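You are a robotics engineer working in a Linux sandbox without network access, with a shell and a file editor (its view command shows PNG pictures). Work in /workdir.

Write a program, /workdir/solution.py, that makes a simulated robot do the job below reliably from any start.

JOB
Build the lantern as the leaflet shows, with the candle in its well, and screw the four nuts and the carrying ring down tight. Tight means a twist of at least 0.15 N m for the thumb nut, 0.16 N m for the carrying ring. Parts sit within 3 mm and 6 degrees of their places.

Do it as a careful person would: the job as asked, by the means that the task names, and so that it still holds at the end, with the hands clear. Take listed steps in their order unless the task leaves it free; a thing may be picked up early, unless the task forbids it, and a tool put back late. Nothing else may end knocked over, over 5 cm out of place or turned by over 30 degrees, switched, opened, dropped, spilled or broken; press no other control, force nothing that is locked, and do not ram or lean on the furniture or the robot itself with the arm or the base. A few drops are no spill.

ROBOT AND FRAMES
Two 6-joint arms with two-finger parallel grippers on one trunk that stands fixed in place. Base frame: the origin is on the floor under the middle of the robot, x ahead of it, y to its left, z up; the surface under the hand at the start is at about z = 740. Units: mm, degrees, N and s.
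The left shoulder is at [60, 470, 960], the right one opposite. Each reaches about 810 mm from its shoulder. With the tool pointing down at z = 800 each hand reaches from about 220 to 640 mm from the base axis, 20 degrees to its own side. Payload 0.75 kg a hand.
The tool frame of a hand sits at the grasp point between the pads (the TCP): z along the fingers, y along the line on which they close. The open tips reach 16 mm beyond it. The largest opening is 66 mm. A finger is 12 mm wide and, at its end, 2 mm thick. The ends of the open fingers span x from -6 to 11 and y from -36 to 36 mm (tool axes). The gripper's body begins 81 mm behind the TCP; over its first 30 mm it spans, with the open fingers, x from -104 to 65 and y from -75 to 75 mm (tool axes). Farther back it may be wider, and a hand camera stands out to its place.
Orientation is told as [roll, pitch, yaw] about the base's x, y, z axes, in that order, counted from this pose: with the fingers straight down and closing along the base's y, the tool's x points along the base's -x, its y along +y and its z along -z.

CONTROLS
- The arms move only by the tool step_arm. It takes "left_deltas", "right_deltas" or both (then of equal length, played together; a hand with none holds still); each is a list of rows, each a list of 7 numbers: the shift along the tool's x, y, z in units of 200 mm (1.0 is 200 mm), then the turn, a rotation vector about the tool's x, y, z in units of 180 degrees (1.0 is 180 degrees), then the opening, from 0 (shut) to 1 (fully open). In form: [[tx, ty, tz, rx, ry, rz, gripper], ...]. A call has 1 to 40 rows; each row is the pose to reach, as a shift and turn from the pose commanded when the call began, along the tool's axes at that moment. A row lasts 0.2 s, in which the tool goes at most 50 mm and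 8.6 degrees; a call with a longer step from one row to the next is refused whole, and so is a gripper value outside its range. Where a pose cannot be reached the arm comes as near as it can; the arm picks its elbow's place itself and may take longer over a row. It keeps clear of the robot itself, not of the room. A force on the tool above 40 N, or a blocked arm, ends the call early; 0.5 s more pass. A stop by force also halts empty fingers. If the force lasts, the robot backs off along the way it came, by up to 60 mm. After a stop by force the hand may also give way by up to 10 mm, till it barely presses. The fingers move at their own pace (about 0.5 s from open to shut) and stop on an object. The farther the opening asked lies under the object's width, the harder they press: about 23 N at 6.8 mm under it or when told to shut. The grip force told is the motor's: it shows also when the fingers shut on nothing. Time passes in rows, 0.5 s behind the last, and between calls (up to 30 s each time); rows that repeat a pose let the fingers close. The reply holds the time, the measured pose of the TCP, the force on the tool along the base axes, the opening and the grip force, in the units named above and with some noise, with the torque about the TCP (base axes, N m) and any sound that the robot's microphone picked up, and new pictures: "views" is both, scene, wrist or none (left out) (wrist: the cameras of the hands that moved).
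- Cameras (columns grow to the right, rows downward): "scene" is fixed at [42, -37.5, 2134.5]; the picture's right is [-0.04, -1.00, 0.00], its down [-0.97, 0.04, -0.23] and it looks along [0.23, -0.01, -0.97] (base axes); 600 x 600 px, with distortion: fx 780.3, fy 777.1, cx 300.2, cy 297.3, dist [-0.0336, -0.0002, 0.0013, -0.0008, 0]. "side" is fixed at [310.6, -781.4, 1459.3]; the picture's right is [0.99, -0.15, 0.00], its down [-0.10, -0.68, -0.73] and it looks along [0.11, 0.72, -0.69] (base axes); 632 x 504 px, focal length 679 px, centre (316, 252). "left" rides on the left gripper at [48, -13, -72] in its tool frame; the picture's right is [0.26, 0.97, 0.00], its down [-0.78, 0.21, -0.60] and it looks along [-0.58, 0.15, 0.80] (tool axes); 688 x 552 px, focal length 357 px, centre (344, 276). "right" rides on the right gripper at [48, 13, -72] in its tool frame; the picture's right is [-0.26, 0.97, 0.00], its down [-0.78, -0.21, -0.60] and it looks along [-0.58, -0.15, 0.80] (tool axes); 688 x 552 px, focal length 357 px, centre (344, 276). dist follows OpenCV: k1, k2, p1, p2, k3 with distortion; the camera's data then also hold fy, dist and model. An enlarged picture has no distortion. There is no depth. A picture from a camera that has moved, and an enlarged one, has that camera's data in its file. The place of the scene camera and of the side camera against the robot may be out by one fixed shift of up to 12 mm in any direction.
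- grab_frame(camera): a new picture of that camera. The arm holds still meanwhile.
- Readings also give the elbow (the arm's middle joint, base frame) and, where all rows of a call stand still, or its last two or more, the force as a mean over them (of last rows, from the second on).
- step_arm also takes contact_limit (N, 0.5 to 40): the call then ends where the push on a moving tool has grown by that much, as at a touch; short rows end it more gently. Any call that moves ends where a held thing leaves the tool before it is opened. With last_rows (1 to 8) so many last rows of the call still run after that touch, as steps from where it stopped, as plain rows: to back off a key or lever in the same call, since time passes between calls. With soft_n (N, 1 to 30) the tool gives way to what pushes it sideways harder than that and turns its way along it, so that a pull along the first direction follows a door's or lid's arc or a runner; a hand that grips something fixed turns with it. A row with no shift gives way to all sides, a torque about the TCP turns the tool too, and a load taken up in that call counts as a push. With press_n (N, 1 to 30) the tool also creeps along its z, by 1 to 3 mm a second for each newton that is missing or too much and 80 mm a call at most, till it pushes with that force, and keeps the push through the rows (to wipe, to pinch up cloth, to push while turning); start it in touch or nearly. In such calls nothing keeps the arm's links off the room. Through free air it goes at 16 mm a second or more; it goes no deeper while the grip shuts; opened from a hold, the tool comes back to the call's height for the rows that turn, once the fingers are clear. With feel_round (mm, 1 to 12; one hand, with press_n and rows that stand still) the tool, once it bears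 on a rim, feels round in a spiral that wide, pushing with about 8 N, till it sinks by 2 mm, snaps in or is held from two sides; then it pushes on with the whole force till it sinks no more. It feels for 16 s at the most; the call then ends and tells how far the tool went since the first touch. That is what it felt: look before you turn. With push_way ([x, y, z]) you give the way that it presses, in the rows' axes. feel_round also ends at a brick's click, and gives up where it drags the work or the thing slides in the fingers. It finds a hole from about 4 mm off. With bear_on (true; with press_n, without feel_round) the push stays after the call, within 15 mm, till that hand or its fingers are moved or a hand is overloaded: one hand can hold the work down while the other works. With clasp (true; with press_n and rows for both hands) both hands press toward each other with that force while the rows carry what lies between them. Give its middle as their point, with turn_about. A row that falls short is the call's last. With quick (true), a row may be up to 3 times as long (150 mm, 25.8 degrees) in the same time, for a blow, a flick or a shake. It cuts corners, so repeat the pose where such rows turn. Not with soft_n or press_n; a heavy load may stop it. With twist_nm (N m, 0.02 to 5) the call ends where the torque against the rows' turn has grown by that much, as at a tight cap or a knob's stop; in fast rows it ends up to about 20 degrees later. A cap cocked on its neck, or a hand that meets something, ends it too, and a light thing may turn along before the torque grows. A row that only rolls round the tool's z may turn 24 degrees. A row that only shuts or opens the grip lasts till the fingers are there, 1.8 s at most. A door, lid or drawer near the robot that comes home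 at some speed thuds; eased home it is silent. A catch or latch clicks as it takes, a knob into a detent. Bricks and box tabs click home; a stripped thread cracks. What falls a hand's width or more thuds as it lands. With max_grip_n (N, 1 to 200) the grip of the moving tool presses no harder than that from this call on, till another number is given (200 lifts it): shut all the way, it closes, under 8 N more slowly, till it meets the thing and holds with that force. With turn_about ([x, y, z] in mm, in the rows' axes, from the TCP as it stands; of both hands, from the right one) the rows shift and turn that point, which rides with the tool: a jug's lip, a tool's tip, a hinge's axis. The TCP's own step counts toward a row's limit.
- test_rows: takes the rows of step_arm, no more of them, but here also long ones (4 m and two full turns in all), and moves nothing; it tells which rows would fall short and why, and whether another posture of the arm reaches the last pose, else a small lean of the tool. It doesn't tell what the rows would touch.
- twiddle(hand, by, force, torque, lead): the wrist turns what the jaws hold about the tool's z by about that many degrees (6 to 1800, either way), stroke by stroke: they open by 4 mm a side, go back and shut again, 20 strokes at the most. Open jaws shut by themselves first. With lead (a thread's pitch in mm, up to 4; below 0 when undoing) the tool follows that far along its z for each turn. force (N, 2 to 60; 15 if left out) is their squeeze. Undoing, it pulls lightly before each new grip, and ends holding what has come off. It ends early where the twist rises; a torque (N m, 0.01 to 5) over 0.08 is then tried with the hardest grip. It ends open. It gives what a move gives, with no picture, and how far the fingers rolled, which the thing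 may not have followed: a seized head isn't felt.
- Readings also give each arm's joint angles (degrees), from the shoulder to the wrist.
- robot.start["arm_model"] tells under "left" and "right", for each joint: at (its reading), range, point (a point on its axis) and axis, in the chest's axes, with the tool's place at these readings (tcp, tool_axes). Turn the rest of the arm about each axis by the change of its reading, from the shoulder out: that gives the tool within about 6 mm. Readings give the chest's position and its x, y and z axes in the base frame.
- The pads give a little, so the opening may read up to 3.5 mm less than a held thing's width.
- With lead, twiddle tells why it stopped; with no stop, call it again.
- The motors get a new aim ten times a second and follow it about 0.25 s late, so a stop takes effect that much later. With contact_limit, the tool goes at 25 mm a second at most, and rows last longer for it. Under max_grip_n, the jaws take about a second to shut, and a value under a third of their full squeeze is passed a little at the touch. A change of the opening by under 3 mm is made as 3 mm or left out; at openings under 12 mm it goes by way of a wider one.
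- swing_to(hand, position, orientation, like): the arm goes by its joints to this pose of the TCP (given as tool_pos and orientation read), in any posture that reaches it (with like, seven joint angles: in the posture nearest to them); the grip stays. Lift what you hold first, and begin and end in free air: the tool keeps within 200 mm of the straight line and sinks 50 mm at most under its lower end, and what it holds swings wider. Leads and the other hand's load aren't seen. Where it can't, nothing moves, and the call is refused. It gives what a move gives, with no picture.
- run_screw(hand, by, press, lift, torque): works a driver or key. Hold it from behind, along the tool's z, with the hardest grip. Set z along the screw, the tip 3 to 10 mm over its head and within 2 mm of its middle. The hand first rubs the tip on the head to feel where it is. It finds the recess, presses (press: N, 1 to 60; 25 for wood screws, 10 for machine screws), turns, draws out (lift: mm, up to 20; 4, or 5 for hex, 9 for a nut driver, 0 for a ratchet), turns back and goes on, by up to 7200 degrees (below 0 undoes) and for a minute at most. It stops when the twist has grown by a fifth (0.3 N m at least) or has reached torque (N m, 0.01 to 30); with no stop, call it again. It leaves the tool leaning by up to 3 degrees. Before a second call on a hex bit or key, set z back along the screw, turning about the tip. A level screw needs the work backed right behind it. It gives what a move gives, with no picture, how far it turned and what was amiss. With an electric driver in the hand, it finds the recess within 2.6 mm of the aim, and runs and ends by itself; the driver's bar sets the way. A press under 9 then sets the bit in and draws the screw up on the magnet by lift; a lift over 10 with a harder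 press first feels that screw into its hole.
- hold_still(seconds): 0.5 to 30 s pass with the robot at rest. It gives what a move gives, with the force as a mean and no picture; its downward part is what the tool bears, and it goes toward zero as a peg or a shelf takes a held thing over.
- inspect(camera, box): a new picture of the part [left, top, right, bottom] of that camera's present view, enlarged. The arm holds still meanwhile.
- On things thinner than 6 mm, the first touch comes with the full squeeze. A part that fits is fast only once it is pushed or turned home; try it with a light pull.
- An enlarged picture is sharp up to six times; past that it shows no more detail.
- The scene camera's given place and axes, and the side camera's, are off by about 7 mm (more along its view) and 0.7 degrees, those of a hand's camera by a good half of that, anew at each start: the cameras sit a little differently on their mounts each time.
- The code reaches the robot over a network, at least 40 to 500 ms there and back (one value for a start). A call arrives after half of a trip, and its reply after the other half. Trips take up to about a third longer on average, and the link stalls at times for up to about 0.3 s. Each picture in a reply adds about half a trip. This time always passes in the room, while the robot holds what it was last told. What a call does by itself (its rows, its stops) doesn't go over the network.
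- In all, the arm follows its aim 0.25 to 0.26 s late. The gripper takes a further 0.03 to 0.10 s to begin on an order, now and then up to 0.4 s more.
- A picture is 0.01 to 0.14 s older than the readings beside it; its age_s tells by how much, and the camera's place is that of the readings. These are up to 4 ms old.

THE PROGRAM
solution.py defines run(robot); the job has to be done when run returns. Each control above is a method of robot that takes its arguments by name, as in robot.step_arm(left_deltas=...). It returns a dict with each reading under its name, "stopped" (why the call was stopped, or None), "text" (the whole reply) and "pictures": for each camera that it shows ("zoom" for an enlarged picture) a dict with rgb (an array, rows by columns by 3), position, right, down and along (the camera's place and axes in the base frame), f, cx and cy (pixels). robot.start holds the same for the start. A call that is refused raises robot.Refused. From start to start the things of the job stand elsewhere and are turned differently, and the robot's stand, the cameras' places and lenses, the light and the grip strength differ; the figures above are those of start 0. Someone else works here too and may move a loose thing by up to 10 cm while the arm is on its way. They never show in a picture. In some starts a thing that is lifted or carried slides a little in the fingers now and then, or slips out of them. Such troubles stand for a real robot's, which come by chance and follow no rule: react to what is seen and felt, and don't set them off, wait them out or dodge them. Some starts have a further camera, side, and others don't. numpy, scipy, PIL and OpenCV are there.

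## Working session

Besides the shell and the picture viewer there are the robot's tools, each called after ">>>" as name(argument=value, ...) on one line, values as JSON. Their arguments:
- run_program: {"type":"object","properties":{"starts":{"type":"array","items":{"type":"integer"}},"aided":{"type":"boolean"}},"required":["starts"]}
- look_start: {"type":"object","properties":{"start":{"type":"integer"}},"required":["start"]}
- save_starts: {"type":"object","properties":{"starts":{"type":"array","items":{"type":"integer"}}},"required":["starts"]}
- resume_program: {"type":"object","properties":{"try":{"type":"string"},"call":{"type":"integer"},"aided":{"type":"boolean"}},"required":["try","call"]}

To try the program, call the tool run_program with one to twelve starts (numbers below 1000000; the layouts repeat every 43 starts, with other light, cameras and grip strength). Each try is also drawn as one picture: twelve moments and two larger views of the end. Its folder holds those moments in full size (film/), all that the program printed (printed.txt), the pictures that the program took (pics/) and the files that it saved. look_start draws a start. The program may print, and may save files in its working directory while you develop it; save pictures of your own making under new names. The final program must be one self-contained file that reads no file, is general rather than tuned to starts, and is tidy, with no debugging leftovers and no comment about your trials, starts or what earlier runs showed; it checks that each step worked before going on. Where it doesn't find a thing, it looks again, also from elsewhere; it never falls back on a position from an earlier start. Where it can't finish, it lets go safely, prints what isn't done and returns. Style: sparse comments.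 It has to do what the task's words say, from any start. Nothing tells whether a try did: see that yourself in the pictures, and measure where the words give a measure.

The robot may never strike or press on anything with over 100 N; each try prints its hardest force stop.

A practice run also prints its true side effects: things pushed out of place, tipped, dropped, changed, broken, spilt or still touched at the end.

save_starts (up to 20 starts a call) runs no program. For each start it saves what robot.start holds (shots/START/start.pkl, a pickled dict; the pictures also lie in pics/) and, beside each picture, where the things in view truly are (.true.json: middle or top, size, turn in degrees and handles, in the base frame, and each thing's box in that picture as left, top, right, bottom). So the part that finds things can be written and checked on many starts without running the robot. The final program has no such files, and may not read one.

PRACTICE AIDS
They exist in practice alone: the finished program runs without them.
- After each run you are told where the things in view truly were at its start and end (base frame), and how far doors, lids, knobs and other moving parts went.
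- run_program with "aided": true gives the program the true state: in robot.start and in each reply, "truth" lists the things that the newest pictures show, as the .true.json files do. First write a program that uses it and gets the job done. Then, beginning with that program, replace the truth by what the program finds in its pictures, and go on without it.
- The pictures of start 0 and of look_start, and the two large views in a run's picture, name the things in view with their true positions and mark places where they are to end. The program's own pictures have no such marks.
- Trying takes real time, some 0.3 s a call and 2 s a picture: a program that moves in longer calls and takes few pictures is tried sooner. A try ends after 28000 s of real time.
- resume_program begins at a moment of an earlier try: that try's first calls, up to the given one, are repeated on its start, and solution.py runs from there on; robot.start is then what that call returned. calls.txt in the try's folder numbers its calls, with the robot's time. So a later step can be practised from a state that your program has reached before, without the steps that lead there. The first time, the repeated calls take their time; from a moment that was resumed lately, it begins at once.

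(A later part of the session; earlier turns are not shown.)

```bash
cd /workdir; cat dev/src/60_plan.py dev/src/70_job.py
```

```text
# ---------------------------------------------------------------- planning

FINGER_SKIN = {side: solid.skin(5) for side, solid in FINGERS.items()}
PALM_SKIN = np.vstack([solid.skin(14) for solid in PALM + [LENS]])
LANTERN = np.vstack([Solid(box((-72, -72, 0), (72, 72, 158))).skin(4), Solid(prism(28, 150, 210)).skin(4)])
PAD = np.array([2.0, 0, TIP - 2])


def hand_points(gap):
    return np.vstack([P + side * gap / 2 * Y for side, P in FINGER_SKIN.items()] + [PALM_SKIN])


class Relief:
    """The heights of all that stands on the table, widened by a margin."""
    CELL, ORIGIN, SIZE = 2.0, np.array([-300, -1100]), (700, 1100)

    def __init__(self, world, but=(), site=None):
        P = [apply(b.T, b.shape.skin) for b in world.bodies if b not in but and b.parent not in world.tools]
        P = np.vstack(P + ([] if site is None else [apply(site, LANTERN)]))
        self.plain, self.widened, self.world = np.full(self.SIZE, TABLE, np.float32), {}, world
        (x0, x1), (y0, y1) = self.cells(PLATFORM.points[[0, -1]])
        self.plain[x0:x1, y0:y1] = PLATFORM.points[-1, 2]
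        np.maximum.at(self.plain, self.cells(P), P[:, 2])

    def cells(self, P):
        at = np.clip((P[..., :2] - self.ORIGIN) / self.CELL, 0, np.array(self.SIZE) - 1).astype(int)
        return at[..., 0], at[..., 1]

    def height(self, P, margin):
        if margin not in self.widened:
            size = 2 * int(round(margin / self.CELL)) + 1
            self.widened[margin] = cv2.dilate(self.plain, cv2.getStructuringElement(cv2.MORPH_ELLIPSE, (size, size)))
        return self.widened[margin][self.cells(P)]

    def room(self, P, margin):
        return (P[..., 2] - self.height(P, margin)).min(-1)

    def crowding(self, T, gap):
        """How tight it is for a hand at T; infinite if it would touch something."""
        P = apply(T, hand_points(gap))
        P[-len(PALM_SKIN):, 2] -= 4
        if self.room(P, 4) < 0.2:
            return np.inf
        return 2.0 * (self.room(P, 8) < 0.2) + 0.7 * (self.room(P, 16) < 0.2)


class Grasps:
    """Ways to hold a part: the tool's pose in its frame to take it, and once the pads have squared it."""

    def __init__(self, width, yaws, tilts, spots, skews=(0,), clearance=9):
        self.width, self.opening = width, min(width + 2 * clearance, MAX_GAP)
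        taken, held, costs = [], [], []
        for spot, cost in spots:
            for yaw in yaws:
                for tilt in tilts:
                    for skew_by in skews:
                        G = pose(R=rot(tilt * Y) @ TOOL_DOWN) @ pose(-PAD)
                        taken.append(flat(*spot, yaw + skew_by) @ G)
                        held.append(flat(*spot, yaw) @ G)
                        costs.append(cost + abs(skew_by))
        self.taken, self.held, self.costs = map(np.array, (taken, held, costs))


def both_ways(*tilts):
    return [0] + [sign * t for t in tilts for sign in (1, -1)]


ROUND, SQUARE = range(0, 360, 15), range(0, 360, 90)
STEEP, FLAT = both_ways(12, 24, 35, 45), both_ways(45, 55, 65, 90, 106)[1:]
GRASPS = {
    "post": Grasps(22, SQUARE, STEEP, [((0, 0, 62), 0), ((0, 0, 78), 0.5), ((0, 0, 95), 1.5), ((0, 0, 106), 3)]),
    "pane": Grasps(3, (0, 180), STEEP + [55, -55], [((0, 0, 78), 0), ((0, 0, 92), 0.4), ((0, 0, 102), 1)]
                   + [((x, 0, 102), 5) for x in (-22, 22)], (0, 8, -8, 15, -15), 11),
    "candle": Grasps(44, ROUND, STEEP, [((0, 0, 42), 0), ((0, 0, 51), 0.7)], clearance=8),
    "roof": Grasps(34, SQUARE, STEEP, [((0, 0, 27), 0), ((0, 0, 33), 1)]),
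    "cowl": Grasps(54, ROUND, STEEP, [((0, 0, 3.6), 0), ((0, 0, 5.2), 0.3), ((0, 0, 7), 1.5)]),
    "nut": Grasps(20.5, ROUND, STEEP, [((0, 0, 7), 0), ((0, 0, 9), 1)]),
    "ring": Grasps(24, (0, 180), STEEP, [((0, 0, 4), 0), ((0, 0, 7), 0.5)]),
    "base": Grasps(5.5, ROUND, STEEP, [((0, 0, 128), 0)], clearance=11),
}
LYING_GRASPS = {
    "post": Grasps(22, (90, 270), FLAT, [((0, 0, 75), 0), ((0, 0, 100), 1)]),
    "candle": Grasps(44, (90, 270), FLAT, [((0, 0, 40), 0)], clearance=8),
    "ring": Grasps(36, (90, 270), FLAT, [((0, 0, 27), 0), ((0, 1.5, 27.5), 0.5)]),
}


class Move:
    """One way to take a part to a pose."""

    def __init__(self, cost, arm, grasps, k, target):
        self.cost, self.arm, self.target = cost, arm, target
        self.taken, self.held, self.width, self.opening = grasps.taken[k], grasps.held[k], grasps.width, grasps.opening


def standoff(body, T, tool):
    """How far above its grasp the hand is clear of a body at T."""
    return max(30.0, apply(T, body.shape.points)[:, 2].max() + 14 - apply(tool, TIP * Z)[..., 2])


def plan_move(arms, body, T, targets, rise, before, after, upright=False):
    """The best way to take a body from T to one of the targets, arriving from rise mm above it."""
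    grasps = GRASPS[body.kind] if lean_of(T) < 30 or body.kind == "nut" else LYING_GRASPS.get(body.kind)
    if grasps is None:
        return None
    targets, options = np.array(targets), []
    lift = max(30.0, 125.0 * (body.kind == "pane"), apply(T, body.shape.points)[:, 2].max() - T[2, 3] - 50)
    for arm in arms:
        picks = T @ grasps.taken
        costs = grasps.costs + arm.strain(picks) + 0.3 * arm.strain(shifted(picks, min(lift, 60) * Z))
        costs[(abs(picks[:, 2, 1]) > 0.15) | (lean_of(picks) < (179 if upright else 120))] = np.inf
        ks = np.flatnonzero(np.isfinite(costs))
        puts = targets[None] @ grasps.held[ks, None]
        roll = abs(arm.solve(puts)[..., 5] - arm.solve(picks[ks])[:, None, 5])
        costs = costs[ks, None] + 0.5 * (arm.strain(puts) + arm.strain(shifted(puts, rise * Z))) + roll / 150
        costs += 0.5 * (arm.q[0] < -30)
        options += [(costs[i, j], arm, ks[i], j) for i, j in np.argwhere(np.isfinite(costs))]
    best, tight = None, {}
    for cost, arm, k, j in sorted(options, key=lambda o: o[0]):
        if (best and cost >= best.cost) or len(tight) > 900:
            break
        if k not in tight:
            tight[k] = before.crowding(T @ grasps.taken[k], grasps.opening)
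        if np.isfinite(tight[k]):
            tight[k, j] = after.crowding(targets[j] @ grasps.held[k], grasps.width + 8)
            if cost + tight[k] + tight[k, j] < (best.cost if best else np.inf):
                best = Move(cost + tight[k] + tight[k, j], arm, grasps, k, targets[j])
    return best


def raised(arm, T, z):
    """Joint angles for T lifted to z, drawn in toward the shoulder where that is out of reach."""
    T = shifted(T, max(z - T[2, 3], 0) * Z)
    w = apply(T, -HAND * Z) - shoulder(arm.hand)
    spare = np.sqrt(max(597 ** 2 - w[2] ** 2, 1)) - norm(w[:2])
    return np.clip(arm.solve(shifted(T, min(spare, 0) * unit(w * (1, 1, 0)))), LOWEST, HIGHEST)


def route(arm, q, relief, floor=0):
    """The corners of a way to the joint angles q that clears the table's things."""
    load = [apply(b.local, b.shape.hull) for b in arm.world.bodies if b.parent is arm.tool]
    P = np.vstack([hand_points(max(arm.gap, arm.opening))[::3]] + load)

    def room(q):
        return relief.room(apply(arm.pose_at(q), P), 16)

    start, end = arm.T, arm.pose_at(q)
    best = None
    for z in range(int(max(min(start[2, 3], end[2, 3]), floor)), 1240, 25):
        tops = [raised(arm, T, z) if T[2, 3] < z else at for T, at in ((start, arm.q), (end, q))]
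        count = int(max(norm(start[:3, 3] - end[:3, 3]) / 18, abs(tops[0] - tops[1]).max() / 7)) + 2
        least = min(room(at) for at in np.linspace(*tops, count))
        if best is None or least > best[0]:
            best = least, z
        if least > (12 if count < 5 else 24):
            break
    up, down = ([raised(arm, T, z) for z in np.arange(best[1], T[2, 3] + 5, -45)] for T in (start, end))
    return up[::-1] + down + [q]


# ---------------------------------------------------------------- seeing and handling

BIG = ("base", "rack", "board", "roof")
SMALL = ("candle", "cowl", "nut", "ring")


class Moved(Trouble):
    """A part is not where it was planned to be taken."""


class Hands:
    """Looking, travelling, taking and letting go."""

    def __init__(self, robot):
        self.robot, self.world = robot, World()
        self.arms = [Arm(robot, self.world, hand) for hand in SIDE]
        self.base = self.world.one("base")
        self.cameras = {name: Frame(self.world, View(picture).told, None, (7, 7, 12, 0.7, 0.7, 0.7))
                        for name, picture in robot.start["pictures"].items() if name not in SIDE}
        self.front, self.site, self.calibrated = 170.0, None, set()

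    def sight(self, name):
        def enlarge(box):
            return View(self.robot.inspect(camera=name, box=box)["pictures"]["zoom"])
        return Sight(self.world, View(self.robot.grab_frame(camera=name)["pictures"][name]), self.cameras[name], enlarge)

    def look(self, arm, *wanted):
        """Corrects the estimate by a picture of the hand's camera. Tells whether all the wanted bodies were seen."""
        world, view = self.world, arm.picture()
        self.view = view
        marks = [b for b in world.bodies if b.kind in BIG and b.parent is None]
        if max(np.sqrt(np.diag(b.doubt_in(arm.camera))[:3]).max() for b in marks[:2]) > 6:
            world.measure(view, arm.camera, [b for mark in marks for b in mark.load()], noise=ROUGH_NOISE, least=0.45)
        seen = []
        for body in marks:
            group = [b for b in body.load() if b.kind != "pane" and (b not in wanted or b is body)]
            if world.measure(view, arm.camera, group if body is self.base else [body]).good:
                seen.append(body)
        for body in wanted:
            if body not in marks and world.measure(view, arm.camera, [body], least=0.45).good:
                seen.append(body)
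        return all(body in seen for body in wanted)

    def park(self, *arms):
        arms = [arm for arm in arms if abs(arm.q - PARKED).max() > 8]
        if arms:
            relief = Relief(self.world) if self.world.bodies else None
            play({arm: arm.curve(route(arm, PARKED, relief, 1000) if relief else [raised(arm, arm.T, 1060), PARKED])
                  for arm in arms})

    def travel(self, arm, T, alone=True):
        if alone:
            self.park(*(other for other in self.arms if other is not arm))
        floor = 1000 if arm.q[0] < -30 else 0
        path = arm.curve(route(arm, arm.solve(T), Relief(self.world), floor))
        if arm.play(path + path[-1:]):
            raise Trouble("the arm was stopped on its way")

    def vantage(self, arm, point, distance=290, roll=0, lowest=1000):
        """A pose from which the hand's camera shows a point above the fingers."""
        toward = np.degrees(np.arctan2(*(point - shoulder(arm.hand))[1::-1]))
        ray = arm.camera.local[:3, :3] @ unit((0, -0.3, 1))
        poses = []
        for yaw in range(-150, 151, 30):
            for tilt in range(-15, 50, 15):
                R = rot(tilt * np.cross(-Z, heading(toward))) @ rot((0, 0, toward + yaw)) @ TOOL_DOWN
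                poses += [(abs(yaw - roll) / 25 + abs(far - distance) / 40,
                           pose(point - R @ (arm.camera.local[:3, 3] + far * ray), R))
                          for far in range(distance - 40, distance + 200, 40)]
        costs, poses = map(np.array, zip(*poses))
        costs = costs + arm.strain(poses) + np.where(poses[:, 2, 3] < lowest, np.inf, 0)
        return poses[costs.argmin()] if np.isfinite(costs.min()) else None

    def nearest_arm(self, point):
        return min(self.arms, key=lambda arm: norm(point - shoulder(arm.hand)))

    def calibrate(self, arm):
        """Learns how the arm's readings are out, from views of the parts with the wrist in several postures."""
        marks = [b for b in self.world.bodies if b.kind in BIG]
        point = (self.base.p + min(marks, key=lambda b: norm(b.p - shoulder(arm.hand))).p) / 2
        for roll in (-90, 0, 90):
            self.travel(arm, self.vantage(arm, point, 330, roll))
            arm.sight_fingers(arm.picture())
            self.look(arm)
        self.calibrated.add(arm.hand)

    def discover(self, sight, bodies, any_way=False):
        given_up = set()
        for body in bodies:
            ways = ways_to_rest(body.kind)
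            if not body.found and body.kind not in given_up:
                if not sight.discover(body, ways if any_way else ways[:1]):
                    given_up.add(body.kind)
        return all(body.found for body in bodies)

    def search(self, bodies, any_way=True):
        """Looks for lost things with the fixed cameras, and then with the hands from many places."""
        self.park(*self.arms)
        if any(self.discover(self.sight(name), bodies, any_way) for name in self.cameras):
            return
        points = grid((240, -520), (660, 460), 190).reshape(-1, 3)
        lost = next(body for body in bodies if not body.found)
        points = sorted(points, key=lambda point: norm(point - lost.p))
        for roll in (0, 120):
            for point in sorted(points[:6], key=lambda p: p[1]) + sorted(points[6:], key=lambda p: p[1]):
                arm = self.nearest_arm(point)
                T = self.vantage(arm, point, roll=roll)
                if T is not None:
                    self.travel(arm, T)
                    if self.base.found:
                        self.look(arm)
                    if self.discover(Sight(self.world, arm.picture(), arm.camera), bodies, any_way):
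                        return
        raise Trouble(f"the {next(body.kind for body in bodies if not body.found)} was not found")

    def fetch(self, move, body):
        """Takes a body and lifts it a little."""
        arm = move.arm
        arm.opening = move.opening
        before, goal = body.T, body.T @ move.taken
        self.travel(arm, shifted(goal, standoff(body, body.T, goal) * Z))
        body.nudge(1.5, 1.5)
        if not self.look(arm, body):
            self.refind(arm, body)
        if norm(body.p - before[:3, 3]) > 12 or norm(rotvec(inv(before) @ body.T)) > 15:
            raise Moved(f"the {body.kind} has moved")
        self.close_on(arm, body, move)
        arm.move(shifted(arm.T, (30 if body.kind == "pane" else 22) * Z), step=15)
        self.check_hold(arm, body, move.width)

    def refind(self, arm, body):
        """Looks round the place where a body should have been."""
        body.nudge(10, 8)
        if not self.look(arm, body):
            body.forget()
            self.discover(Sight(self.world, self.view, arm.camera), [body])
            raise Moved(f"the {body.kind} is not where it was")

    def close_on(self, arm, body, move):
        goal = body.T @ move.taken
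        spot = apply(move.held, PAD)
        arm.move(shifted(goal, 4 * Z), step=18)
        arm.move(goal, step=3)
        arm.settle(goal, PAD, 1.5, 2)
        arm.grip(0)
        local = inv(arm.T) @ body.T
        at, squeezed = apply(local, spot), local[:3, :3] @ move.held[:3, 1]
        local = shifted(turned(local, np.degrees(np.cross(squeezed, Y)), at), -at[1] * Y)
        body.put(local, arm.tool, np.zeros(6))
        body.seat = None
        self.slacken(body, 1.5)
        self.check_hold(arm, body, move.width)

    @staticmethod
    def slacken(body, by):
        """Allows for a held body's shifting and turning between the pads."""
        turn = 0.4 if body.kind in ("nut", "ring", "cowl") else 1.0
        body.loosen(by * np.array([0.8, 0.25, 0.6, turn, turn, 0.5 * turn]), inv(body.local) @ pose(PAD))

    @staticmethod
    def check_hold(arm, body, width):
        if not max(width - 4.5, 0.6) < arm.gap < width + 2.5:
            raise Trouble(f"the {body.kind} is not in the fingers")

    def let_go(self, arm, body, opening):
        """Eases off, opens and draws the hand up."""
        arm.play([arm.q], free=False)
        body.attach(None)
        arm.grip(opening)
        arm.move(shifted(arm.T, standoff(body, body.T, arm.T) * Z), step=15)


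# ---------------------------------------------------------------- the lantern

class Seat:
    """Where a part belongs, and how far above that it first meets what guides it."""

    def __init__(self, kind, parent, local, period, entry):
        self.kind, self.parent, self.local, self.period, self.entry = kind, parent, local, period, entry
        self.body, self.done = None, False
        self.thread = kind in ("nut", "ring")

    @property
    def T(self):
        return self.parent.T @ self.local

    def targets(self, T=None):
        T = self.T if T is None else T
        return [T @ flat(0, 0, 0, yaw) for yaw in range(0, 360, self.period or 15)]

    def nearest(self, body):
        yaw = yaw_of(inv(self.T) @ body.T)
        return self.T @ flat(0, 0, 0, yaw - wrap(yaw, self.period) if self.period else yaw)

    def miss(self, body):
        return untwist(inv(self.nearest(body)) @ body.T)

    def guides(self, body):
        x = self.miss(body)
        return norm(x[:2]) < 3.5 and -4 < x[2] < self.entry - 2 and norm(x[3:5]) < 12

    def holds(self, body):
        x = self.miss(body)
        return norm(x[:2]) < 2.7 and abs(x[2]) < 2.3 and norm(x[3:]) < 5.5


class Job(Hands):
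    def __init__(self, robot):
        super().__init__(robot)
        base, roof = self.base, self.world.one("roof")
        self.seats = ([Seat("post", base, flat(50 * a, 50 * b, 19, 180 + 90 * k), 360, 138) for k, (a, b) in enumerate(CORNERS)]
                      + [Seat("candle", base, flat(0, 0, 19), 0, 5)]
                      + [Seat("pane", base, flat(0, 0, 24, 90 * k) @ flat(0, 50, 0), 180, 115) for k in range(4)]
                      + [Seat("roof", base, flat(0, 0, 139), 90, 18), Seat("cowl", roof, flat(0, 0, 44), 0, 24)]
                      + [Seat("nut", base, flat(50 * a, 50 * b, 147), 0, 10) for a, b in CORNERS]
                      + [Seat("ring", roof, flat(0, 0, 60), 0, 8)])

    def survey(self):
        parts = [body for kind in BIG + SMALL for body in self.world.parts[kind]]
        self.park(*self.arms)
        sights = [self.sight(name) for name in self.cameras]
        for sight in sights:
            self.discover(sight, parts[:4])
        if not all(body.found for body in parts[:4]):
            self.search(parts[:4], any_way=False)
        any(sight.find_leaflet() for sight in sights)
        for sight in sights:
            self.discover(sight, parts)
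        self.front = max(sight.table_front() for sight in sights[:1])
        for post in self.world.parts["post"]:
            self.read_grooves(post, sights[0].close_up([post]), sights[0].camera)
        for arm in self.arms:
            self.calibrate(arm)
        if not all(body.found for body in parts):
            self.search(parts, any_way=False)

    def read_grooves(self, post, view, camera):
        """Turns a post's estimate to where its grooves fit best. Tells whether that changed it."""
        local, scores = post.local, []
        for k in range(4):
            post.local = local @ flat(0, 0, 0, 90 * k)
            fit = self.world.fit(view, camera, [post], ROUGH_NOISE)
            scores.append(fit.hits - 0.7 * fit.count + 1.5 * (k == 0))
        best = int(np.argmax(scores))
        post.local = local
        if best:
            post.put(local @ flat(0, 0, 0, 90 * best), post.parent, (1, 1, 0.3, 0.2, 0.2, 1.5))
        return best != 0

    def install(self, seat):
        body, move = self.choose(seat)
        arm = move.arm
        self.fetch(move, body)
        target = move.target
        if seat.thread:
            target = turned(target, (SIDE[arm.hand] * arm.solve(target @ move.held)[5] + 125) * Z, target[:3, 3])
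        self.travel(arm, shifted(target, (seat.entry + 12) * Z) @ inv(body.local))
        self.check_hold(arm, body, move.width)
        self.watch(arm, body)
        self.enter(arm, body, seat)
        if seat.thread:
            self.screw(arm, body, seat, move)
        else:
            self.lower(arm, body, seat, move)
        self.let_go(arm, body, move.width + 10)
        body.attach(seat.parent)
        body.loosen((0.7, 0.7, 2.5, 0.7, 0.7, 1))
        self.base.nudge(1, 0.7)
        if not self.look(arm, body, self.base) or not seat.holds(body):
            raise Trouble(f"the {body.kind} does not sit in its place")
        body.seat, seat.done = seat, True

    def choose(self, seat):
        loose = [b for b in self.world.parts[seat.kind] if b.seat is None]
        loose.sort(key=lambda b: norm(b.p - shoulder(self.nearest_arm(b.p).hand)))
        for body in loose:
            relief = Relief(self.world, [body])
            move = plan_move(self.arms, body, body.T, seat.targets(), seat.entry + 12, relief, relief, seat.thread)
            if move:
                return body, move
        raise Trouble(f"no {seat.kind} can be brought to its place")

    def watch(self, arm, body):
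        """Measures a held body against the lantern."""
        for by in (1, 4):
            self.slacken(body, by)
            self.base.nudge(1.5 * by, by)
            if self.look(arm, body, self.base):
                return
        raise Trouble(f"the {body.kind} or the base was not seen")

    @staticmethod
    def over(body, seat, height):
        """The tool's pose with the held body so high above its seat."""
        return shifted(seat.nearest(body), height * Z) @ inv(body.local)

    def enter(self, arm, body, seat):
        """Sways a held body on the rod, grooves or well until it sinks in."""
        twist_by = {"pane": 2.0, "roof": 2.0}.get(body.kind, 0)
        for attempt in range(6):
            foot = body.local[:3, 3]
            arm.settle(self.over(body, seat, seat.entry + 3), foot, 1.3, 3)
            T = self.over(body, seat, seat.entry)
            arm.sway(T, foot, (1, 4), (2, 5 + attempt), (0, twist_by), lead_in=arm.line(T, 1.5))
            if seat.entry > 12:
                arm.move(self.over(body, seat, seat.entry - 11), step=4, free=False, contact_limit=6)
            self.watch(arm, body)
            if seat.guides(body) and seat.miss(body)[2] < seat.entry - (6 if seat.entry > 12 else 2.5):
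                return
            arm.move(shifted(arm.T, (seat.entry + 7 - seat.miss(body)[2]) * Z), step=6)
            self.watch(arm, body)
        raise Trouble(f"the {body.kind} did not go in")

    def lower(self, arm, body, seat, move):
        """Slides a held body down its guide and works it home."""
        if seat.miss(body)[2] > 14:
            arm.move(self.over(body, seat, 8), step=12, free=False)
            self.watch(arm, body)
        for attempt in range(10):
            middle = apply(body.local, body.shape.middle)
            T = self.over(body, seat, max(seat.miss(body)[2] - 3, 0) if body.kind == "post" else 0)
            if body.kind != "post" or seat.miss(body)[2] < 3.3:
                arm.sway(self.over(body, seat, 0), middle, (1, 3), (0, 1.5), rows=4, lead_in=arm.line(T, 3))
            elif attempt % 2:
                arm.grip(move.width + 4)
                arm.sway(arm.T, middle, (0, 0), (5, 5))
                arm.move(T)
                arm.grip(0)
                body.loosen((0.5, 0.5, 3, 1, 1, 1))
            else:
                arm.sway(self.over(body, seat, 5), middle, (0, 2.5), (1, 3), (2.5, 1), 18, arm.line(T, 3))
            self.watch(arm, body)
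            if seat.miss(body)[2] < 1.5:
                return
        raise Trouble(f"the {body.kind} did not go home")

    def screw(self, arm, body, seat, move):
        raise Trouble("not yet")

    def build(self):
        self.survey()
        for seat in self.seats:
            self.install(seat)


def run(robot):
    Job(robot).build()
```

```bash
cd /workdir; cat dev/h.py dev/hj.py solution.py dev/build.sh
```

```text
# dev harness
import sys,pickle,json; sys.path.insert(0,'/workdir/dev')
from sol import *
import sol
np.set_printoptions(precision=2,suppress=True,linewidth=170)
KIND={'lantern base':'base','grooved corner post':'post','lantern pane':'pane','flameless pillar candle':'candle','lantern roof':'roof','copper cowl':'cowl','thumb nut':'nut'}
def true_poses(truth):
    out=[]
    for t in truth:
        k=KIND.get(t['name'])
        if k: out.append((k,flat(*t['centre'][:2],t['foot_top_z'][0],t['yaw']),t))
    return out
def saved(s):
    st=pickle.load(open(f'/workdir/shots/{s}/start.pkl','rb')); truth={}
    for c in st['pictures']:
        for t in json.load(open(f'/workdir/shots/{s}/pics/000_{c}.true.json'))['things']: truth[t['name'],tuple(t['centre'])]=t
    tp=true_poses(truth.values()); c=np.mean([T[:3,3] for k,T,_ in tp if k=='pane'],0)
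    return st,tp+[('rack',flat(c[0],c[1],740),0),('board',flat(c[0]+40,c[1]-365,740),0)]
def draw(im,view,cam,b,col=(0,255,0)):
    P=b.shape.outline(apply(inv(b.T),cam.p))[0]; P=apply(inv(cam.T)@b.T,P)
    for u in view.pixels(P[P[:,2]>10]):
        if abs(u).max()<3000: cv2.circle(im,(int(u[0]*8),int(u[1]*8)),5,col,-1,cv2.LINE_AA,3)
def down(p,yaw=0,tilt=0,toward=0):
    return pose(p,rot(tilt*np.cross(-Z,heading(toward)))@rot((0,0,yaw))@TOOL_DOWN)
def aim_camera(arm,target,dist,toward,slope,v=-0.35):
    """tool pose whose camera sees target at picture height v, from the given direction"""
    ray=heading(toward)*np.cos(np.radians(slope))-Z*np.sin(np.radians(slope))
    best=None
    for roll in range(0,360,15):
        a=arm.camera.local[:3,:3]@unit([0,v,1]); k=np.cross(a,ray); R=rot(ray*roll)@rot(unit(k)*np.degrees(np.arccos(a@ray)))
        T=pose(target-ray*dist-R@arm.camera.local[:3,3],R); q=arm.solve(T)
        if (q<LOWEST).any() or (q>HIGHEST).any(): continue
        c=T[2,2]*100+abs(q[5])*.1
        if best is None or c<best[0]: best=c,T
N=[0]
def overlay(view,fits,name=None,scale=1):
    im=view.rgb[...,::-1].copy(); im=(255*(im/255.)**.75).astype(np.uint8)
    if scale!=1: im=cv2.resize(im,None,fx=scale,fy=scale,interpolation=cv2.INTER_CUBIC)
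    for f in fits:
        for (u,v),h in zip(f.uv,f.hit): cv2.circle(im,(int(((u+.5)*scale-.5)*8),int(((v+.5)*scale-.5)*8)),6,((0,255,0) if f.good else (255,200,0)) if h else (0,0,255),-1,cv2.LINE_AA,3)
    cv2.imwrite(name or f'o{N[0]:03d}.png',im); N[0]+=1
def keep(world,arm,v,tag):
    pickle.dump(dict(rgb=v.rgb,f=v.f,c=v.c,cam=arm.camera.T,tool=arm.T,gap=arm.gap,hand=arm.hand,tag=tag,bodies=[(b.kind,b.T) for b in world.bodies]),open(f'k{N[0]:03d}.pkl','wb')); cv2.imwrite(f'k{N[0]:03d}.png',v.rgb[...,::-1]); N[0]+=1
USUAL=('time_s','left_','right_','chest','left joints','right joints')
class Logged:
    def __init__(s,robot):
        s.r=robot; s.start=robot.start; s.Refused=robot.Refused; s.f=open('log.txt','w'); s.n=0; s.t0=time.time()
    def note(s,*a): print(*a,file=s.f,flush=True)
    def __getattr__(s,name):
        def call(**k):
            s.n+=1
            h='left' if 'left_deltas' in k or k.get('hand')=='left' else 'right'
            rows=k.get(h+'_deltas'); o={a:b for a,b in k.items() if 'deltas' not in a}
            head=f"#{s.n} [{time.time()-s.t0:.0f}] {name.replace('step_arm',h[0].upper())} {o or ''}"
            if rows: head+=f" {len(rows)}r {np.round(np.array(rows[-1])*[200,200,200,180,180,180,66],1).tolist()}"
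            try: r=getattr(s.r,name)(**k)
            except Exception as e: s.note(head,'REFUSED',e); raise
            if h+'_tool_pos' in r:
                head+=f" -> t{r['time_s']} {r[h+'_tool_pos']} {r[h+'_orientation']} F{r.get(h+'_mean force',r[h+'_contact_force'])} M{r[h+'_moment']} gap {r[h+'_finger_gap']} g{r[h+'_grip_force']}"
                ex=[l for l in r['text'].split('\n') if not l.startswith(USUAL)]
                if ex: head+='\n      ! '+' | '.join(ex)
            if name not in('grab_frame','inspect'): s.note(head)
            return r
        return call
def spy(robot,p,w=40,cam='side',name=None):
    c=robot.start['pictures'][cam]; v=View(c); u=v.pixels(apply(inv(v.told),p)); u=np.clip(u,w+1,(v.w-w-1,v.h-w-1))
    r=robot.inspect(camera=cam,box=[int(u[0]-w),int(u[1]-w),int(u[0]+w),int(u[1]+w)])
    cv2.imwrite(name or f'o{N[0]:03d}.png',(255*(r['pictures']['zoom']['rgb'][...,::-1]/255.)**.75).astype(np.uint8)); N[0]+=1
    return r
def go(a,T,z=1030):
    up=lambda T:a.solve(pose([*T[:2,3],max(T[2,3],z)],T[:3,:3]))
    path=a.curve([up(a.T),up(T),a.solve(T)]); return a.play(path+path[-1:])
def err(a,b,target): return untwist(inv(target)@b.T)
def rows(l,g): return [[*map(float,np.array(x,float)/(200,200,200,180,180,180)),g/66] for x in l]
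def spy0(robot,p,w=40,cam='side',st=0):
    c=pickle.load(open(f'/workdir/shots/{st}/start.pkl','rb'))['pictures'][cam]; v=View(c); u=v.pixels(apply(inv(v.told),p)); u=np.clip(u,w+1,(v.w-w-1,v.h-w-1))
    r=robot.inspect(camera=cam,box=[int(u[0]-w),int(u[1]-w),int(u[0]+w),int(u[1]+w)])
    cv2.imwrite(f'o{N[0]:03d}.png',(255*(r['pictures']['zoom']['rgb'][...,::-1]/255.)**.75).astype(np.uint8)); N[0]+=1
    return r
# dev harness for the Job: logging, overlays, checkpoints
from h import *
import functools,os,traceback,glob
class D: robot=None; job=None; fits=[]; truth=None; n0=0; save=True; depth=0
def L(*a): D.robot.note('  '*D.depth+' '.join(str(x) for x in a))
_m=World.measure
def measure(s,view,camera,bodies,*a,**k):
    f=_m(s,view,camera,bodies,*a,**k); f.body=bodies[0]; f.n=len(bodies); D.fits.append(f); return f
World.measure=measure
def fs(f): return f"{f.body.kind}{'+' if f.n>1 else ''}:{f.share:.2f}/{f.count}{'' if f.good else '!'}{f'(s{f.surprise:.0f})' if f.surprise>14 else ''}"
def jpg(view,fits,name):
    overlay(view,fits,name+'.jpg')
def true_of(b):
    c=[t for k,T,t in true_poses(D.robot.truth or []) if k==b.kind]
    if not c: return ''
    t=min(c,key=lambda t:norm(np.array(t['centre'])-b.middle)); return f"true {t['centre']} z{t['foot_top_z'][0]} y{t['yaw']:.0f} t{t['tilt']}"
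_look=Hands.look
def look_(s,arm,*w):
    D.fits=[]; r=_look(s,arm,*w); jpg(s.view,D.fits,f'v{D.robot.n:04d}')
    o=f"LOOK {' '.join(fs(f) for f in D.fits if f.count>12 or f.body in w)}"
    for b in w[:1]:
        seats=[x for x in getattr(s,'seats',[]) if x.kind==b.kind and x.parent.found]
        x=min(seats,key=lambda x:norm(x.T[:2,3]-b.p[:2])) if seats else None
        o+=f" | miss {np.round(x.miss(b),1).tolist()}" if x and norm(x.T[:2,3]-b.p[:2])<25 else f" | at {np.round(b.middle,1).tolist()} y{yaw_of(b.T):.0f}"
        o+=' '+true_of(b)
    L(o); return r
Hands.look=look_
_disc=Sight.discover
def disc(s,body,*a,**k):
    D.fits=[]; r=_disc(s,body,*a,**k); L('DISCOVER',body.kind,r,np.round(body.middle).tolist(),*map(fs,D.fits)); return r
Sight.discover=disc
def traced(cls,name):
    f=getattr(cls,name)
    @functools.wraps(f)
    def g(s,*a,**k):
        L('>',name,*[getattr(x,'kind',None) or getattr(x,'hand',None) or '' for x in a]); D.depth+=1
        try: return f(s,*a,**k)
        except Trouble as e:
            if not getattr(e,'told',0): e.told=1; L('TROUBLE',e); print(f'#{D.robot.n} t{D.robot.t:.0f} trouble in {name}: {e}')
            raise
        finally: D.depth-=1
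    setattr(cls,name,g)
for n in 'survey calibrate search fetch refind let_go install enter lower screw ferry move_base recover set_down'.split():
    for c in(Hands,Job):
        if n in c.__dict__: traced(c,n)
_pm=sol.plan_move
def pm(arms,body,T,*a,**k):
    t=time.time(); m=_pm(arms,body,T,*a,**k)
    if D.robot and m: L(f'PLAN {body.kind} {m.arm.hand} cost {m.cost:.1f} tilt {180-lean_of(T@m.taken):.0f}/{180-lean_of(m.target@m.held):.0f} spot {np.round(apply(m.held,PAD)).tolist()} to {np.round(m.target[:3,3]).tolist()} {time.time()-t:.1f}s')
    return m
sol.plan_move=pm
class Rec(Logged):
    truth=None; t=0
    def __getattr__(s,name):
        f=Logged.__getattr__(s,name)
        def call(**k):
            r=f(**k); s.truth=r.get('truth',s.truth); s.t=r.get('time_s',s.t); return r
        return call
def bind(job,robot):
    job.robot=robot
    for a in job.arms: a.robot=robot
def checkpoint(job,tag):
    r=job.robot; bind(job,None); v=job.__dict__.pop('view',None); rep=[a.reply for a in job.arms]
    for a in job.arms: a.reply=None
    pickle.dump(job,open(f'ck{r.n}.pkl','wb')); bind(job,r); job.view=v
    for a,x in zip(job.arms,rep): a.reply=x
    L(f'CHECKPOINT {r.n} t{r.t} {tag}')
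def begin(robot,ck=None):
    D.robot=robot=Rec(robot)
    if ck:
        job=pickle.load(open(f'/workdir/runs/{ck[0]}/ck{ck[1]}.pkl','rb')); bind(job,robot); robot.n=ck[1]
        for k,g in job.world.parts.items():
            for b in g: b.shape=SHAPES[k]
    else: job=Job(robot)
    D.job=job; return job
def cal(job):
    for a in job.arms: L('CAL',a.hand,a.joints.offsets,'wrist',untwist(a.wrist.local),'cam',untwist(inv(a.mount)@a.camera.local))
def scene_overlay(job,name='scene.jpg',cam='scene'):
    s=job.sight(cam); im=s.view.rgb[...,::-1].copy()
    for b in job.world.bodies: draw(im,s.view,s.camera,b)
    cv2.imwrite(name,im)
import sys; sys.path.insert(0,'/workdir/dev')
from hj import *
def run(robot):
    job=begin(robot)
    job.survey(); cal(job); checkpoint(job,'survey'); scene_overlay(job)
    print(job.front,[(round(yaw_of(p.T)),p.p.round()) for p in job.world.parts['post']])
    for seat in job.seats[:9]:
        job.install(seat); checkpoint(job,seat.kind)
    cal(job)
#!/bin/bash
cat /workdir/dev/src/*.py > /workdir/dev/sol.py
```

View /workdir/runs/021_start0/v0046.jpg

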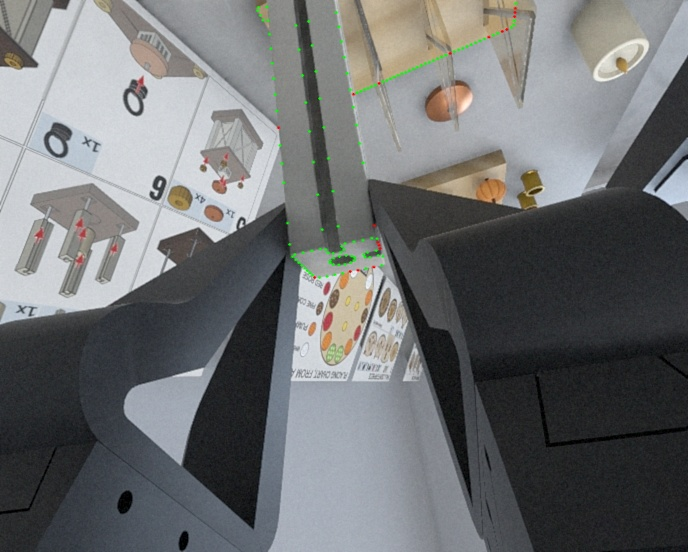

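View /workdir/runs/021_start0/scene.jpg

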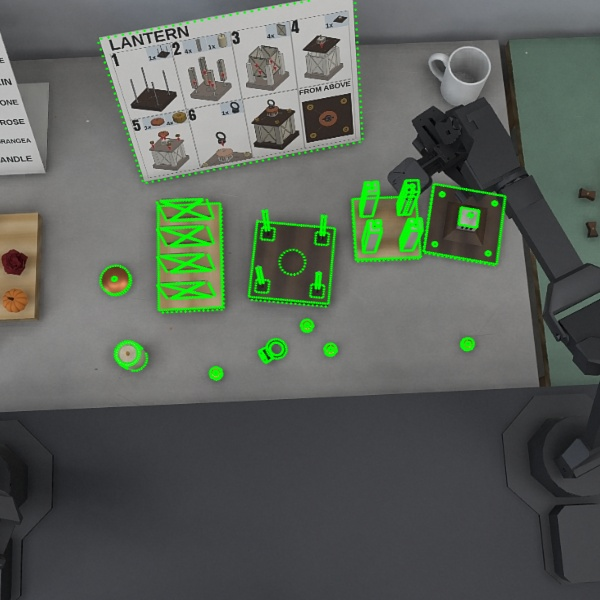

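View /workdir/runs/021_start0/v0040.jpg

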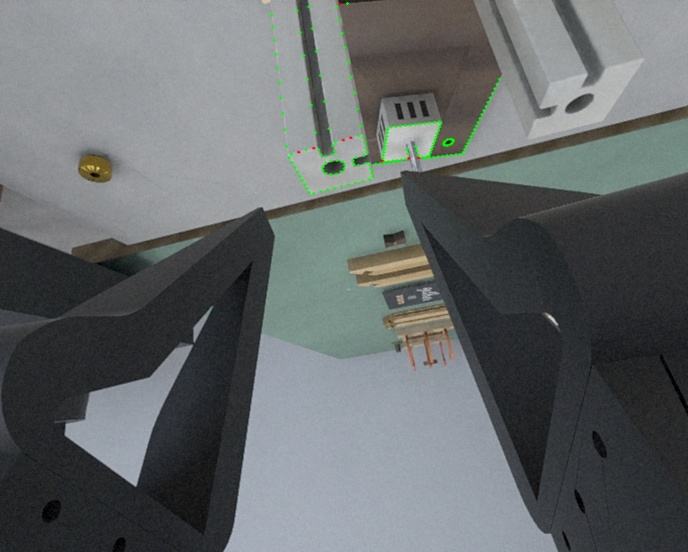

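```bash
cd /workdir; cat dev/tab.py | head -30; python3 dev/tab.py 2>&1 | head -60 | cut -c1-220; cat runs/021_start0/printed.txt | tail -8
```

```text
import json,glob,pickle,numpy as np
short={'lantern base':'B','grooved corner post':'P','lantern pane':'G','flameless pillar candle':'C','lantern roof':'R','copper cowl':'W','thumb nut':'N'}
for s in range(46):
    th={}
    for f in glob.glob(f'shots/{s}/pics/*.true.json'):
        for t in json.load(open(f))['things']:
            th[(t['name'],tuple(t['centre']))]=t
    d=pickle.load(open(f'shots/{s}/start.pkl','rb'))
    out=[]
    for (n,c),t in sorted(th.items()):
        out.append(f"{short.get(n,n)}({c[0]:.0f},{c[1]:.0f}"+(f",{t['yaw']:.0f}" if short.get(n,'') in('B','P','G','R','') else '')+')')
    print(s,'z',set(t['foot_top_z'][0] for t in th.values() if t['name']=='lantern base'),d['pictures']['scene']['position'].round(),'side' in d['pictures'],' '.join(out))
0 z {740.0} [  42.  -38. 2134.] True W(418,289) C(271,254) P(460,-250,0) P(460,-180,-90) P(530,-250,90) P(530,-180,0) B(433,-37,172) G(380,150,-90) G(430,150,-90) G(480,150,-90) G(530,150,-90) R(497,-363,167) N(237,107) 
1 z {740.0} [ 466.   77. 2130.] True W(260,235) C(367,300) P(460,-250,0) P(460,-180,-90) P(530,-250,90) P(530,-180,0) B(417,-21,-111) G(380,150,-90) G(430,150,-90) G(480,150,-90) G(530,150,-90) R(432,-372,-177) N(278,-25
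2 z {740.0} [ 710.   17. 1794.] True W(268,-239) C(480,264) P(460,-250,0) P(460,-180,-90) P(530,-250,90) P(530,-180,0) B(407,-23,-85) G(380,150,-90) G(430,150,-90) G(480,150,-90) G(530,150,-90) R(596,-392,-174) N(237,-17
3 z {740.0} [  52.  310. 2088.] True W(582,-10) C(567,306) P(460,-250,0) P(460,-180,-90) P(530,-250,90) P(530,-180,0) B(456,-52,7) G(380,150,-90) G(430,150,-90) G(480,150,-90) G(530,150,-90) R(563,-374,81) N(359,-173) N(
4 z {740.0} [ -21.   17. 2117.] True W(501,366) C(325,113) P(510,-200,0) P(510,-130,-90) P(580,-200,90) P(580,-130,0) B(471,46,-103) G(430,200,-90) G(480,200,-90) G(530,200,-90) G(580,200,-90) R(546,-322,169) N(292,-141)
5 z {740.0} [ -52.  224. 2050.] True W(239,-92) C(241,231) P(410,-250,0) P(410,-180,-90) P(480,-250,90) P(480,-180,0) B(402,-39,145) G(330,150,-90) G(380,150,-90) G(430,150,-90) G(480,150,-90) R(263,-372,113) N(342,-247)
6 z {740.0} [ 514.  -63. 1935.] True W(312,367) C(310,91) P(510,-200,0) P(510,-130,-90) P(580,-200,90) P(580,-130,0) B(492,23,-141) G(430,200,-90) G(480,200,-90) G(530,200,-90) G(580,200,-90) R(400,-300,-88) N(272,-221) 
7 z {740.0} [ 260.  278. 1739.] True W(389,287) C(647,124) P(560,-150,0) P(560,-80,-90) P(630,-150,90) P(630,-80,0) B(471,101,14) G(480,250,-90) G(530,250,-90) G(580,250,-90) G(630,250,-90) R(672,-277,-91) N(399,-177) N(
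8 z {740.0} [  72. -404. 2080.] True W(555,312) C(468,354) P(510,-200,0) P(510,-130,-90) P(580,-200,90) P(580,-130,0) B(424,20,-84) G(430,200,-90) G(480,200,-90) G(530,200,-90) G(580,200,-90) R(521,-323,-84) N(304,87) N(
9 z {740.0} [ 130. -408. 2076.] True W(269,416) C(269,225) P(460,-150,0) P(460,-80,-90) P(530,-150,90) P(530,-80,0) B(379,97,178) G(380,250,-90) G(430,250,-90) G(480,250,-90) G(530,250,-90) R(350,-294,36) N(303,-140) N(4
10 z {740.0} [ 142.  -90. 1825.] True W(245,-59) C(406,109) P(460,-450,0) P(460,-380,-90) P(530,-450,90) P(530,-380,0) B(358,-222,94) G(380,-50,-90) G(430,-50,-90) G(480,-50,-90) G(530,-50,-90) R(543,-574,176) N(227,-177
11 z {740.0} [ 158.  854. 1268.] True W(492,342) C(554,-16) P(460,-250,0) P(460,-180,-90) P(530,-250,90) P(530,-180,0) B(367,-11,-147) G(380,150,-90) G(430,150,-90) G(480,150,-90) G(530,150,-90) R(571,-379,-95) N(230,-26
12 z {740.0} [ 291.  312. 2176.] True W(246,108) C(388,375) P(460,-250,0) P(460,-180,-90) P(530,-250,90) P(530,-180,0) B(386,-39,-32) G(380,150,-90) G(430,150,-90) G(480,150,-90) G(530,150,-90) R(568,-393,-81) N(228,-145
13 z {740.0} [ 491. -178. 1817.] True W(344,-52) C(285,260) P(460,-300,0) P(460,-230,-90) P(530,-300,90) P(530,-230,0) B(491,-41,-7) G(380,100,-90) G(430,100,-90) G(480,100,-90) G(530,100,-90) R(435,-428,-88) N(233,-344)
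14 z {740.0} [ 246.  -64. 1780.] True W(527,401) C(368,162) P(510,-150,0) P(510,-80,-90) P(580,-150,90) P(580,-80,0) B(545,80,-85) G(430,250,-90) G(480,250,-90) G(530,250,-90) G(580,250,-90) R(402,-198,-80) N(281,104) N(
15 z {740.0} [ 204. -358. 1884.] True W(546,74) C(521,311) P(510,-200,0) P(510,-130,-90) P(580,-200,90) P(580,-130,0) B(389,38,133) G(430,200,-90) G(480,200,-90) G(530,200,-90) G(580,200,-90) R(469,-329,-89) N(275,-289) 
16 z {740.0} [  86. -224. 2084.] True W(445,318) C(540,354) P(460,-200,0) P(460,-130,-90) P(530,-200,90) P(530,-130,0) B(392,17,-117) G(380,200,-90) G(430,200,-90) G(480,200,-90) G(530,200,-90) R(413,-299,91) N(224,-67) 
17 z {740.0} [-105.  -57. 2153.] True W(547,333) C(287,222) P(510,-250,0) P(510,-180,-90) P(580,-250,90) P(580,-180,0) B(451,-12,31) G(430,150,-90) G(480,150,-90) G(530,150,-90) G(580,150,-90) R(566,-368,154) N(281,-369)
18 z {740.0} [ 166. -210. 1799.] True W(559,204) C(255,24) P(410,-300,0) P(410,-230,-90) P(480,-300,90) P(480,-230,0) B(428,-60,-158) G(330,100,-90) G(380,100,-90) G(430,100,-90) G(480,100,-90) R(390,-414,-89) N(271,-126
19 z {740.0} [-220.  361. 1922.] True W(261,131) C(535,254) P(460,-300,0) P(460,-230,-90) P(530,-300,90) P(530,-230,0) B(319,-122,69) G(380,100,-90) G(430,100,-90) G(480,100,-90) G(530,100,-90) R(464,-415,-86) N(260,-369
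20 z {740.0} [ 362.   94. 2171.] True W(333,-47) C(327,325) P(460,-250,0) P(460,-180,-90) P(530,-250,90) P(530,-180,0) B(489,-31,-157) G(380,150,-90) G(430,150,-90) G(480,150,-90) G(530,150,-90) R(367,-374,-85) N(231,-20
21 z {740.0} [ 232. -747. 1385.] True W(347,343) C(300,251) P(510,-200,0) P(510,-130,-90) P(580,-200,90) P(580,-130,0) B(391,-8,0) G(430,200,-90) G(480,200,-90) G(530,200,-90) G(580,200,-90) R(484,-314,-8) N(285,66) N(30
22 z {740.0} [ 165. -125. 1777.] True W(246,247) C(346,270) P(460,-250,0) P(460,-180,-90) P(530,-250,90) P(530,-180,0) B(508,-22,103) G(380,150,-90) G(430,150,-90) G(480,150,-90) G(530,150,-90) R(506,-369,177) N(292,-21)
23 z {740.0} [ 410. -262. 2122.] True W(261,-57) C(496,180) P(460,-350,0) P(460,-280,-90) P(530,-350,90) P(530,-280,0) B(412,-119,-90) G(380,50,-90) G(430,50,-90) G(480,50,-90) G(530,50,-90) R(453,-476,171) N(330,-362) N
24 z {740.0} [  58.  284. 2061.] True W(326,-22) C(501,305) P(460,-250,0) P(460,-180,-90) P(530,-250,90) P(530,-180,0) B(487,-15,-4) G(380,150,-90) G(430,150,-90) G(480,150,-90) G(530,150,-90) R(427,-356,-170) N(262,-134
25 z {740.0} [ 162. -403. 1797.] True W(412,288) C(257,171) P(460,-250,0) P(460,-180,-90) P(530,-250,90) P(530,-180,0) B(468,-23,162) G(380,150,-90) G(430,150,-90) G(480,150,-90) G(530,150,-90) R(510,-401,-136) N(272,-15
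26 z {740.0} [ 611.  -79. 1823.] True W(533,263) C(350,374) P(460,-250,0) P(460,-180,-90) P(530,-250,90) P(530,-180,0) B(328,-21,24) G(380,150,-90) G(430,150,-90) G(480,150,-90) G(530,150,-90) R(435,-378,-88) N(232,-283)
27 z {740.0} [ 146.  137. 1778.] True W(265,305) C(270,154) P(460,-150,0) P(460,-80,-90) P(530,-150,90) P(530,-80,0) B(318,-13,54) G(380,250,-90) G(430,250,-90) G(480,250,-90) G(530,250,-90) R(530,-285,91) N(259,-171) N(
28 z {740.0} [ 212.    7. 1844.] True W(461,261) C(342,102) P(560,-350,0) P(560,-280,-90) P(630,-350,90) P(630,-280,0) B(432,-126,112) G(480,50,-90) G(530,50,-90) G(580,50,-90) G(630,50,-90) R(615,-472,-5) N(333,-272) N(
29 z {740.0} [ -76. -222. 2108.] True W(568,227) C(383,306) P(510,-300,0) P(510,-230,-90) P(580,-300,90) P(580,-230,0) B(457,-74,-4) G(430,100,-90) G(480,100,-90) G(530,100,-90) G(580,100,-90) R(521,-454,-153) N(314,-159
30 z {740.0} [ 546. -496. 2037.] True W(456,272) C(590,17) P(460,-250,0) P(460,-180,-90) P(530,-250,90) P(530,-180,0) B(384,-32,-78) G(380,150,-90) G(430,150,-90) G(480,150,-90) G(530,150,-90) R(397,-372,14) N(292,177) N
31 z {740.0} [ 617. -866. 1836.] True W(621,-21) C(402,371) P(510,-250,0) P(510,-180,-90) P(580,-250,90) P(580,-180,0) B(382,-50,117) G(430,150,-90) G(480,150,-90) G(530,150,-90) G(580,150,-90) R(477,-378,-15) N(295,-184
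32 z {740.0} [ 174.   98. 1826.] True W(529,6) C(270,331) P(460,-250,0) P(460,-180,-90) P(530,-250,90) P(530,-180,0) B(323,-62,101) G(380,150,-90) G(430,150,-90) G(480,150,-90) G(530,150,-90) R(383,-367,-94) N(232,-380) 
33 z {740.0} [ 695.   52. 2118.] True W(314,-117) C(345,287) P(460,-250,0) P(460,-180,-90) P(530,-250,90) P(530,-180,0) B(455,-38,-152) G(380,150,-90) G(430,150,-90) G(480,150,-90) G(530,150,-90) R(308,-351,-113) N(274,-
34 z {740.0} [ 202.  188. 1736.] True W(328,0) C(254,139) P(460,-250,0) P(460,-180,-90) P(530,-250,90) P(530,-180,0) B(481,-28,78) G(380,150,-90) G(430,150,-90) G(480,150,-90) G(530,150,-90) R(424,-374,-87) N(253,-196) N
35 z {740.0} [  27.  299. 2125.] True W(397,317) C(300,78) P(510,-200,0) P(510,-130,-90) P(580,-200,90) P(580,-130,0) B(487,12,-109) G(430,200,-90) G(480,200,-90) G(530,200,-90) G(580,200,-90) R(587,-324,123) N(273,-10) 
36 z {740.0} [ 491.  -82. 2183.] True W(258,292) C(364,276) P(460,-250,0) P(460,-180,-90) P(530,-250,90) P(530,-180,0) B(322,-68,-61) G(380,150,-90) G(430,150,-90) G(480,150,-90) G(530,150,-90) R(477,-407,111) N(302,-340
37 z {740.0} [ 134.  120. 1779.] True W(382,303) C(249,-8) P(460,-250,0) P(460,-180,-90) P(530,-250,90) P(530,-180,0) B(512,-22,74) G(380,150,-90) G(430,150,-90) G(480,150,-90) G(530,150,-90) R(426,-373,-96) N(312,-338) 
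38 z {740.0} [ 187. -101. 1833.] True W(266,277) C(503,337) P(460,-250,0) P(460,-180,-90) P(530,-250,90) P(530,-180,0) B(483,-8,-62) G(380,150,-90) G(430,150,-90) G(480,150,-90) G(530,150,-90) R(489,-370,-12) N(260,-118)
39 z {740.0} [ 112.   -0. 1743.] True W(246,333) C(238,182) P(410,-150,0) P(410,-80,-90) P(480,-150,90) P(480,-80,0) B(467,83,103) G(330,250,-90) G(380,250,-90) G(430,250,-90) G(480,250,-90) R(286,-276,-178) N(184,32) N(
40 z {740.0} [ 769. -451. 2120.] True W(412,213) C(313,203) P(460,-350,0) P(460,-280,-90) P(530,-350,90) P(530,-280,0) B(492,-115,-9) G(380,50,-90) G(430,50,-90) G(480,50,-90) G(530,50,-90) R(549,-475,39) N(252,-242) N(3
41 z {740.0} [  98.  167. 2041.] True W(418,4) C(598,343) P(560,-200,0) P(560,-130,-90) P(630,-200,90) P(630,-130,0) B(571,5,107) G(480,200,-90) G(530,200,-90) G(580,200,-90) G(630,200,-90) R(433,-312,167) N(456,-192) N(
42 z {740.0} [ 543.   36. 2153.] True W(275,171) C(433,414) P(460,-200,0) P(460,-130,-90) P(530,-200,90) P(530,-130,0) B(390,2,-94) G(380,200,-90) G(430,200,-90) G(480,200,-90) G(530,200,-90) R(435,-328,-88) N(229,-253) 
43 z {740.0} [  18. -208. 1748.] True W(418,289) C(271,254) P(460,-250,0) P(460,-180,-90) P(530,-250,90) P(530,-180,0) B(433,-37,172) G(380,150,-90) G(430,150,-90) G(480,150,-90) G(530,150,-90) R(497,-363,167) N(237,107)
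44 z {740.0} [ 148.   67. 1755.] True W(260,235) C(367,300) P(460,-250,0) P(460,-180,-90) P(530,-250,90) P(530,-180,0) B(417,-21,-111) G(380,150,-90) G(430,150,-90) G(480,150,-90) G(530,150,-90) R(432,-372,-177) N(278,-2
45 z {740.0} [ 544.  142. 1822.] True W(268,-239) C(480,264) P(460,-250,0) P(460,-180,-90) P(530,-250,90) P(530,-180,0) B(407,-23,-85) G(380,150,-90) G(430,150,-90) G(480,150,-90) G(530,150,-90) R(596,-392,-174) N(237,-1
    try: return f(s,*a,**k)
                ~^^^^^^^^^^
  File "/workdir/dev/sol.py", line 1572, in install
    self.watch(arm, body)
    ~~~~~~~~~~^^^^^^^^^^^
  File "/workdir/dev/sol.py", line 1603, in watch
    raise Trouble(f"the {body.kind} or the base was not seen")
sol.Trouble: the post or the base was not seen
```

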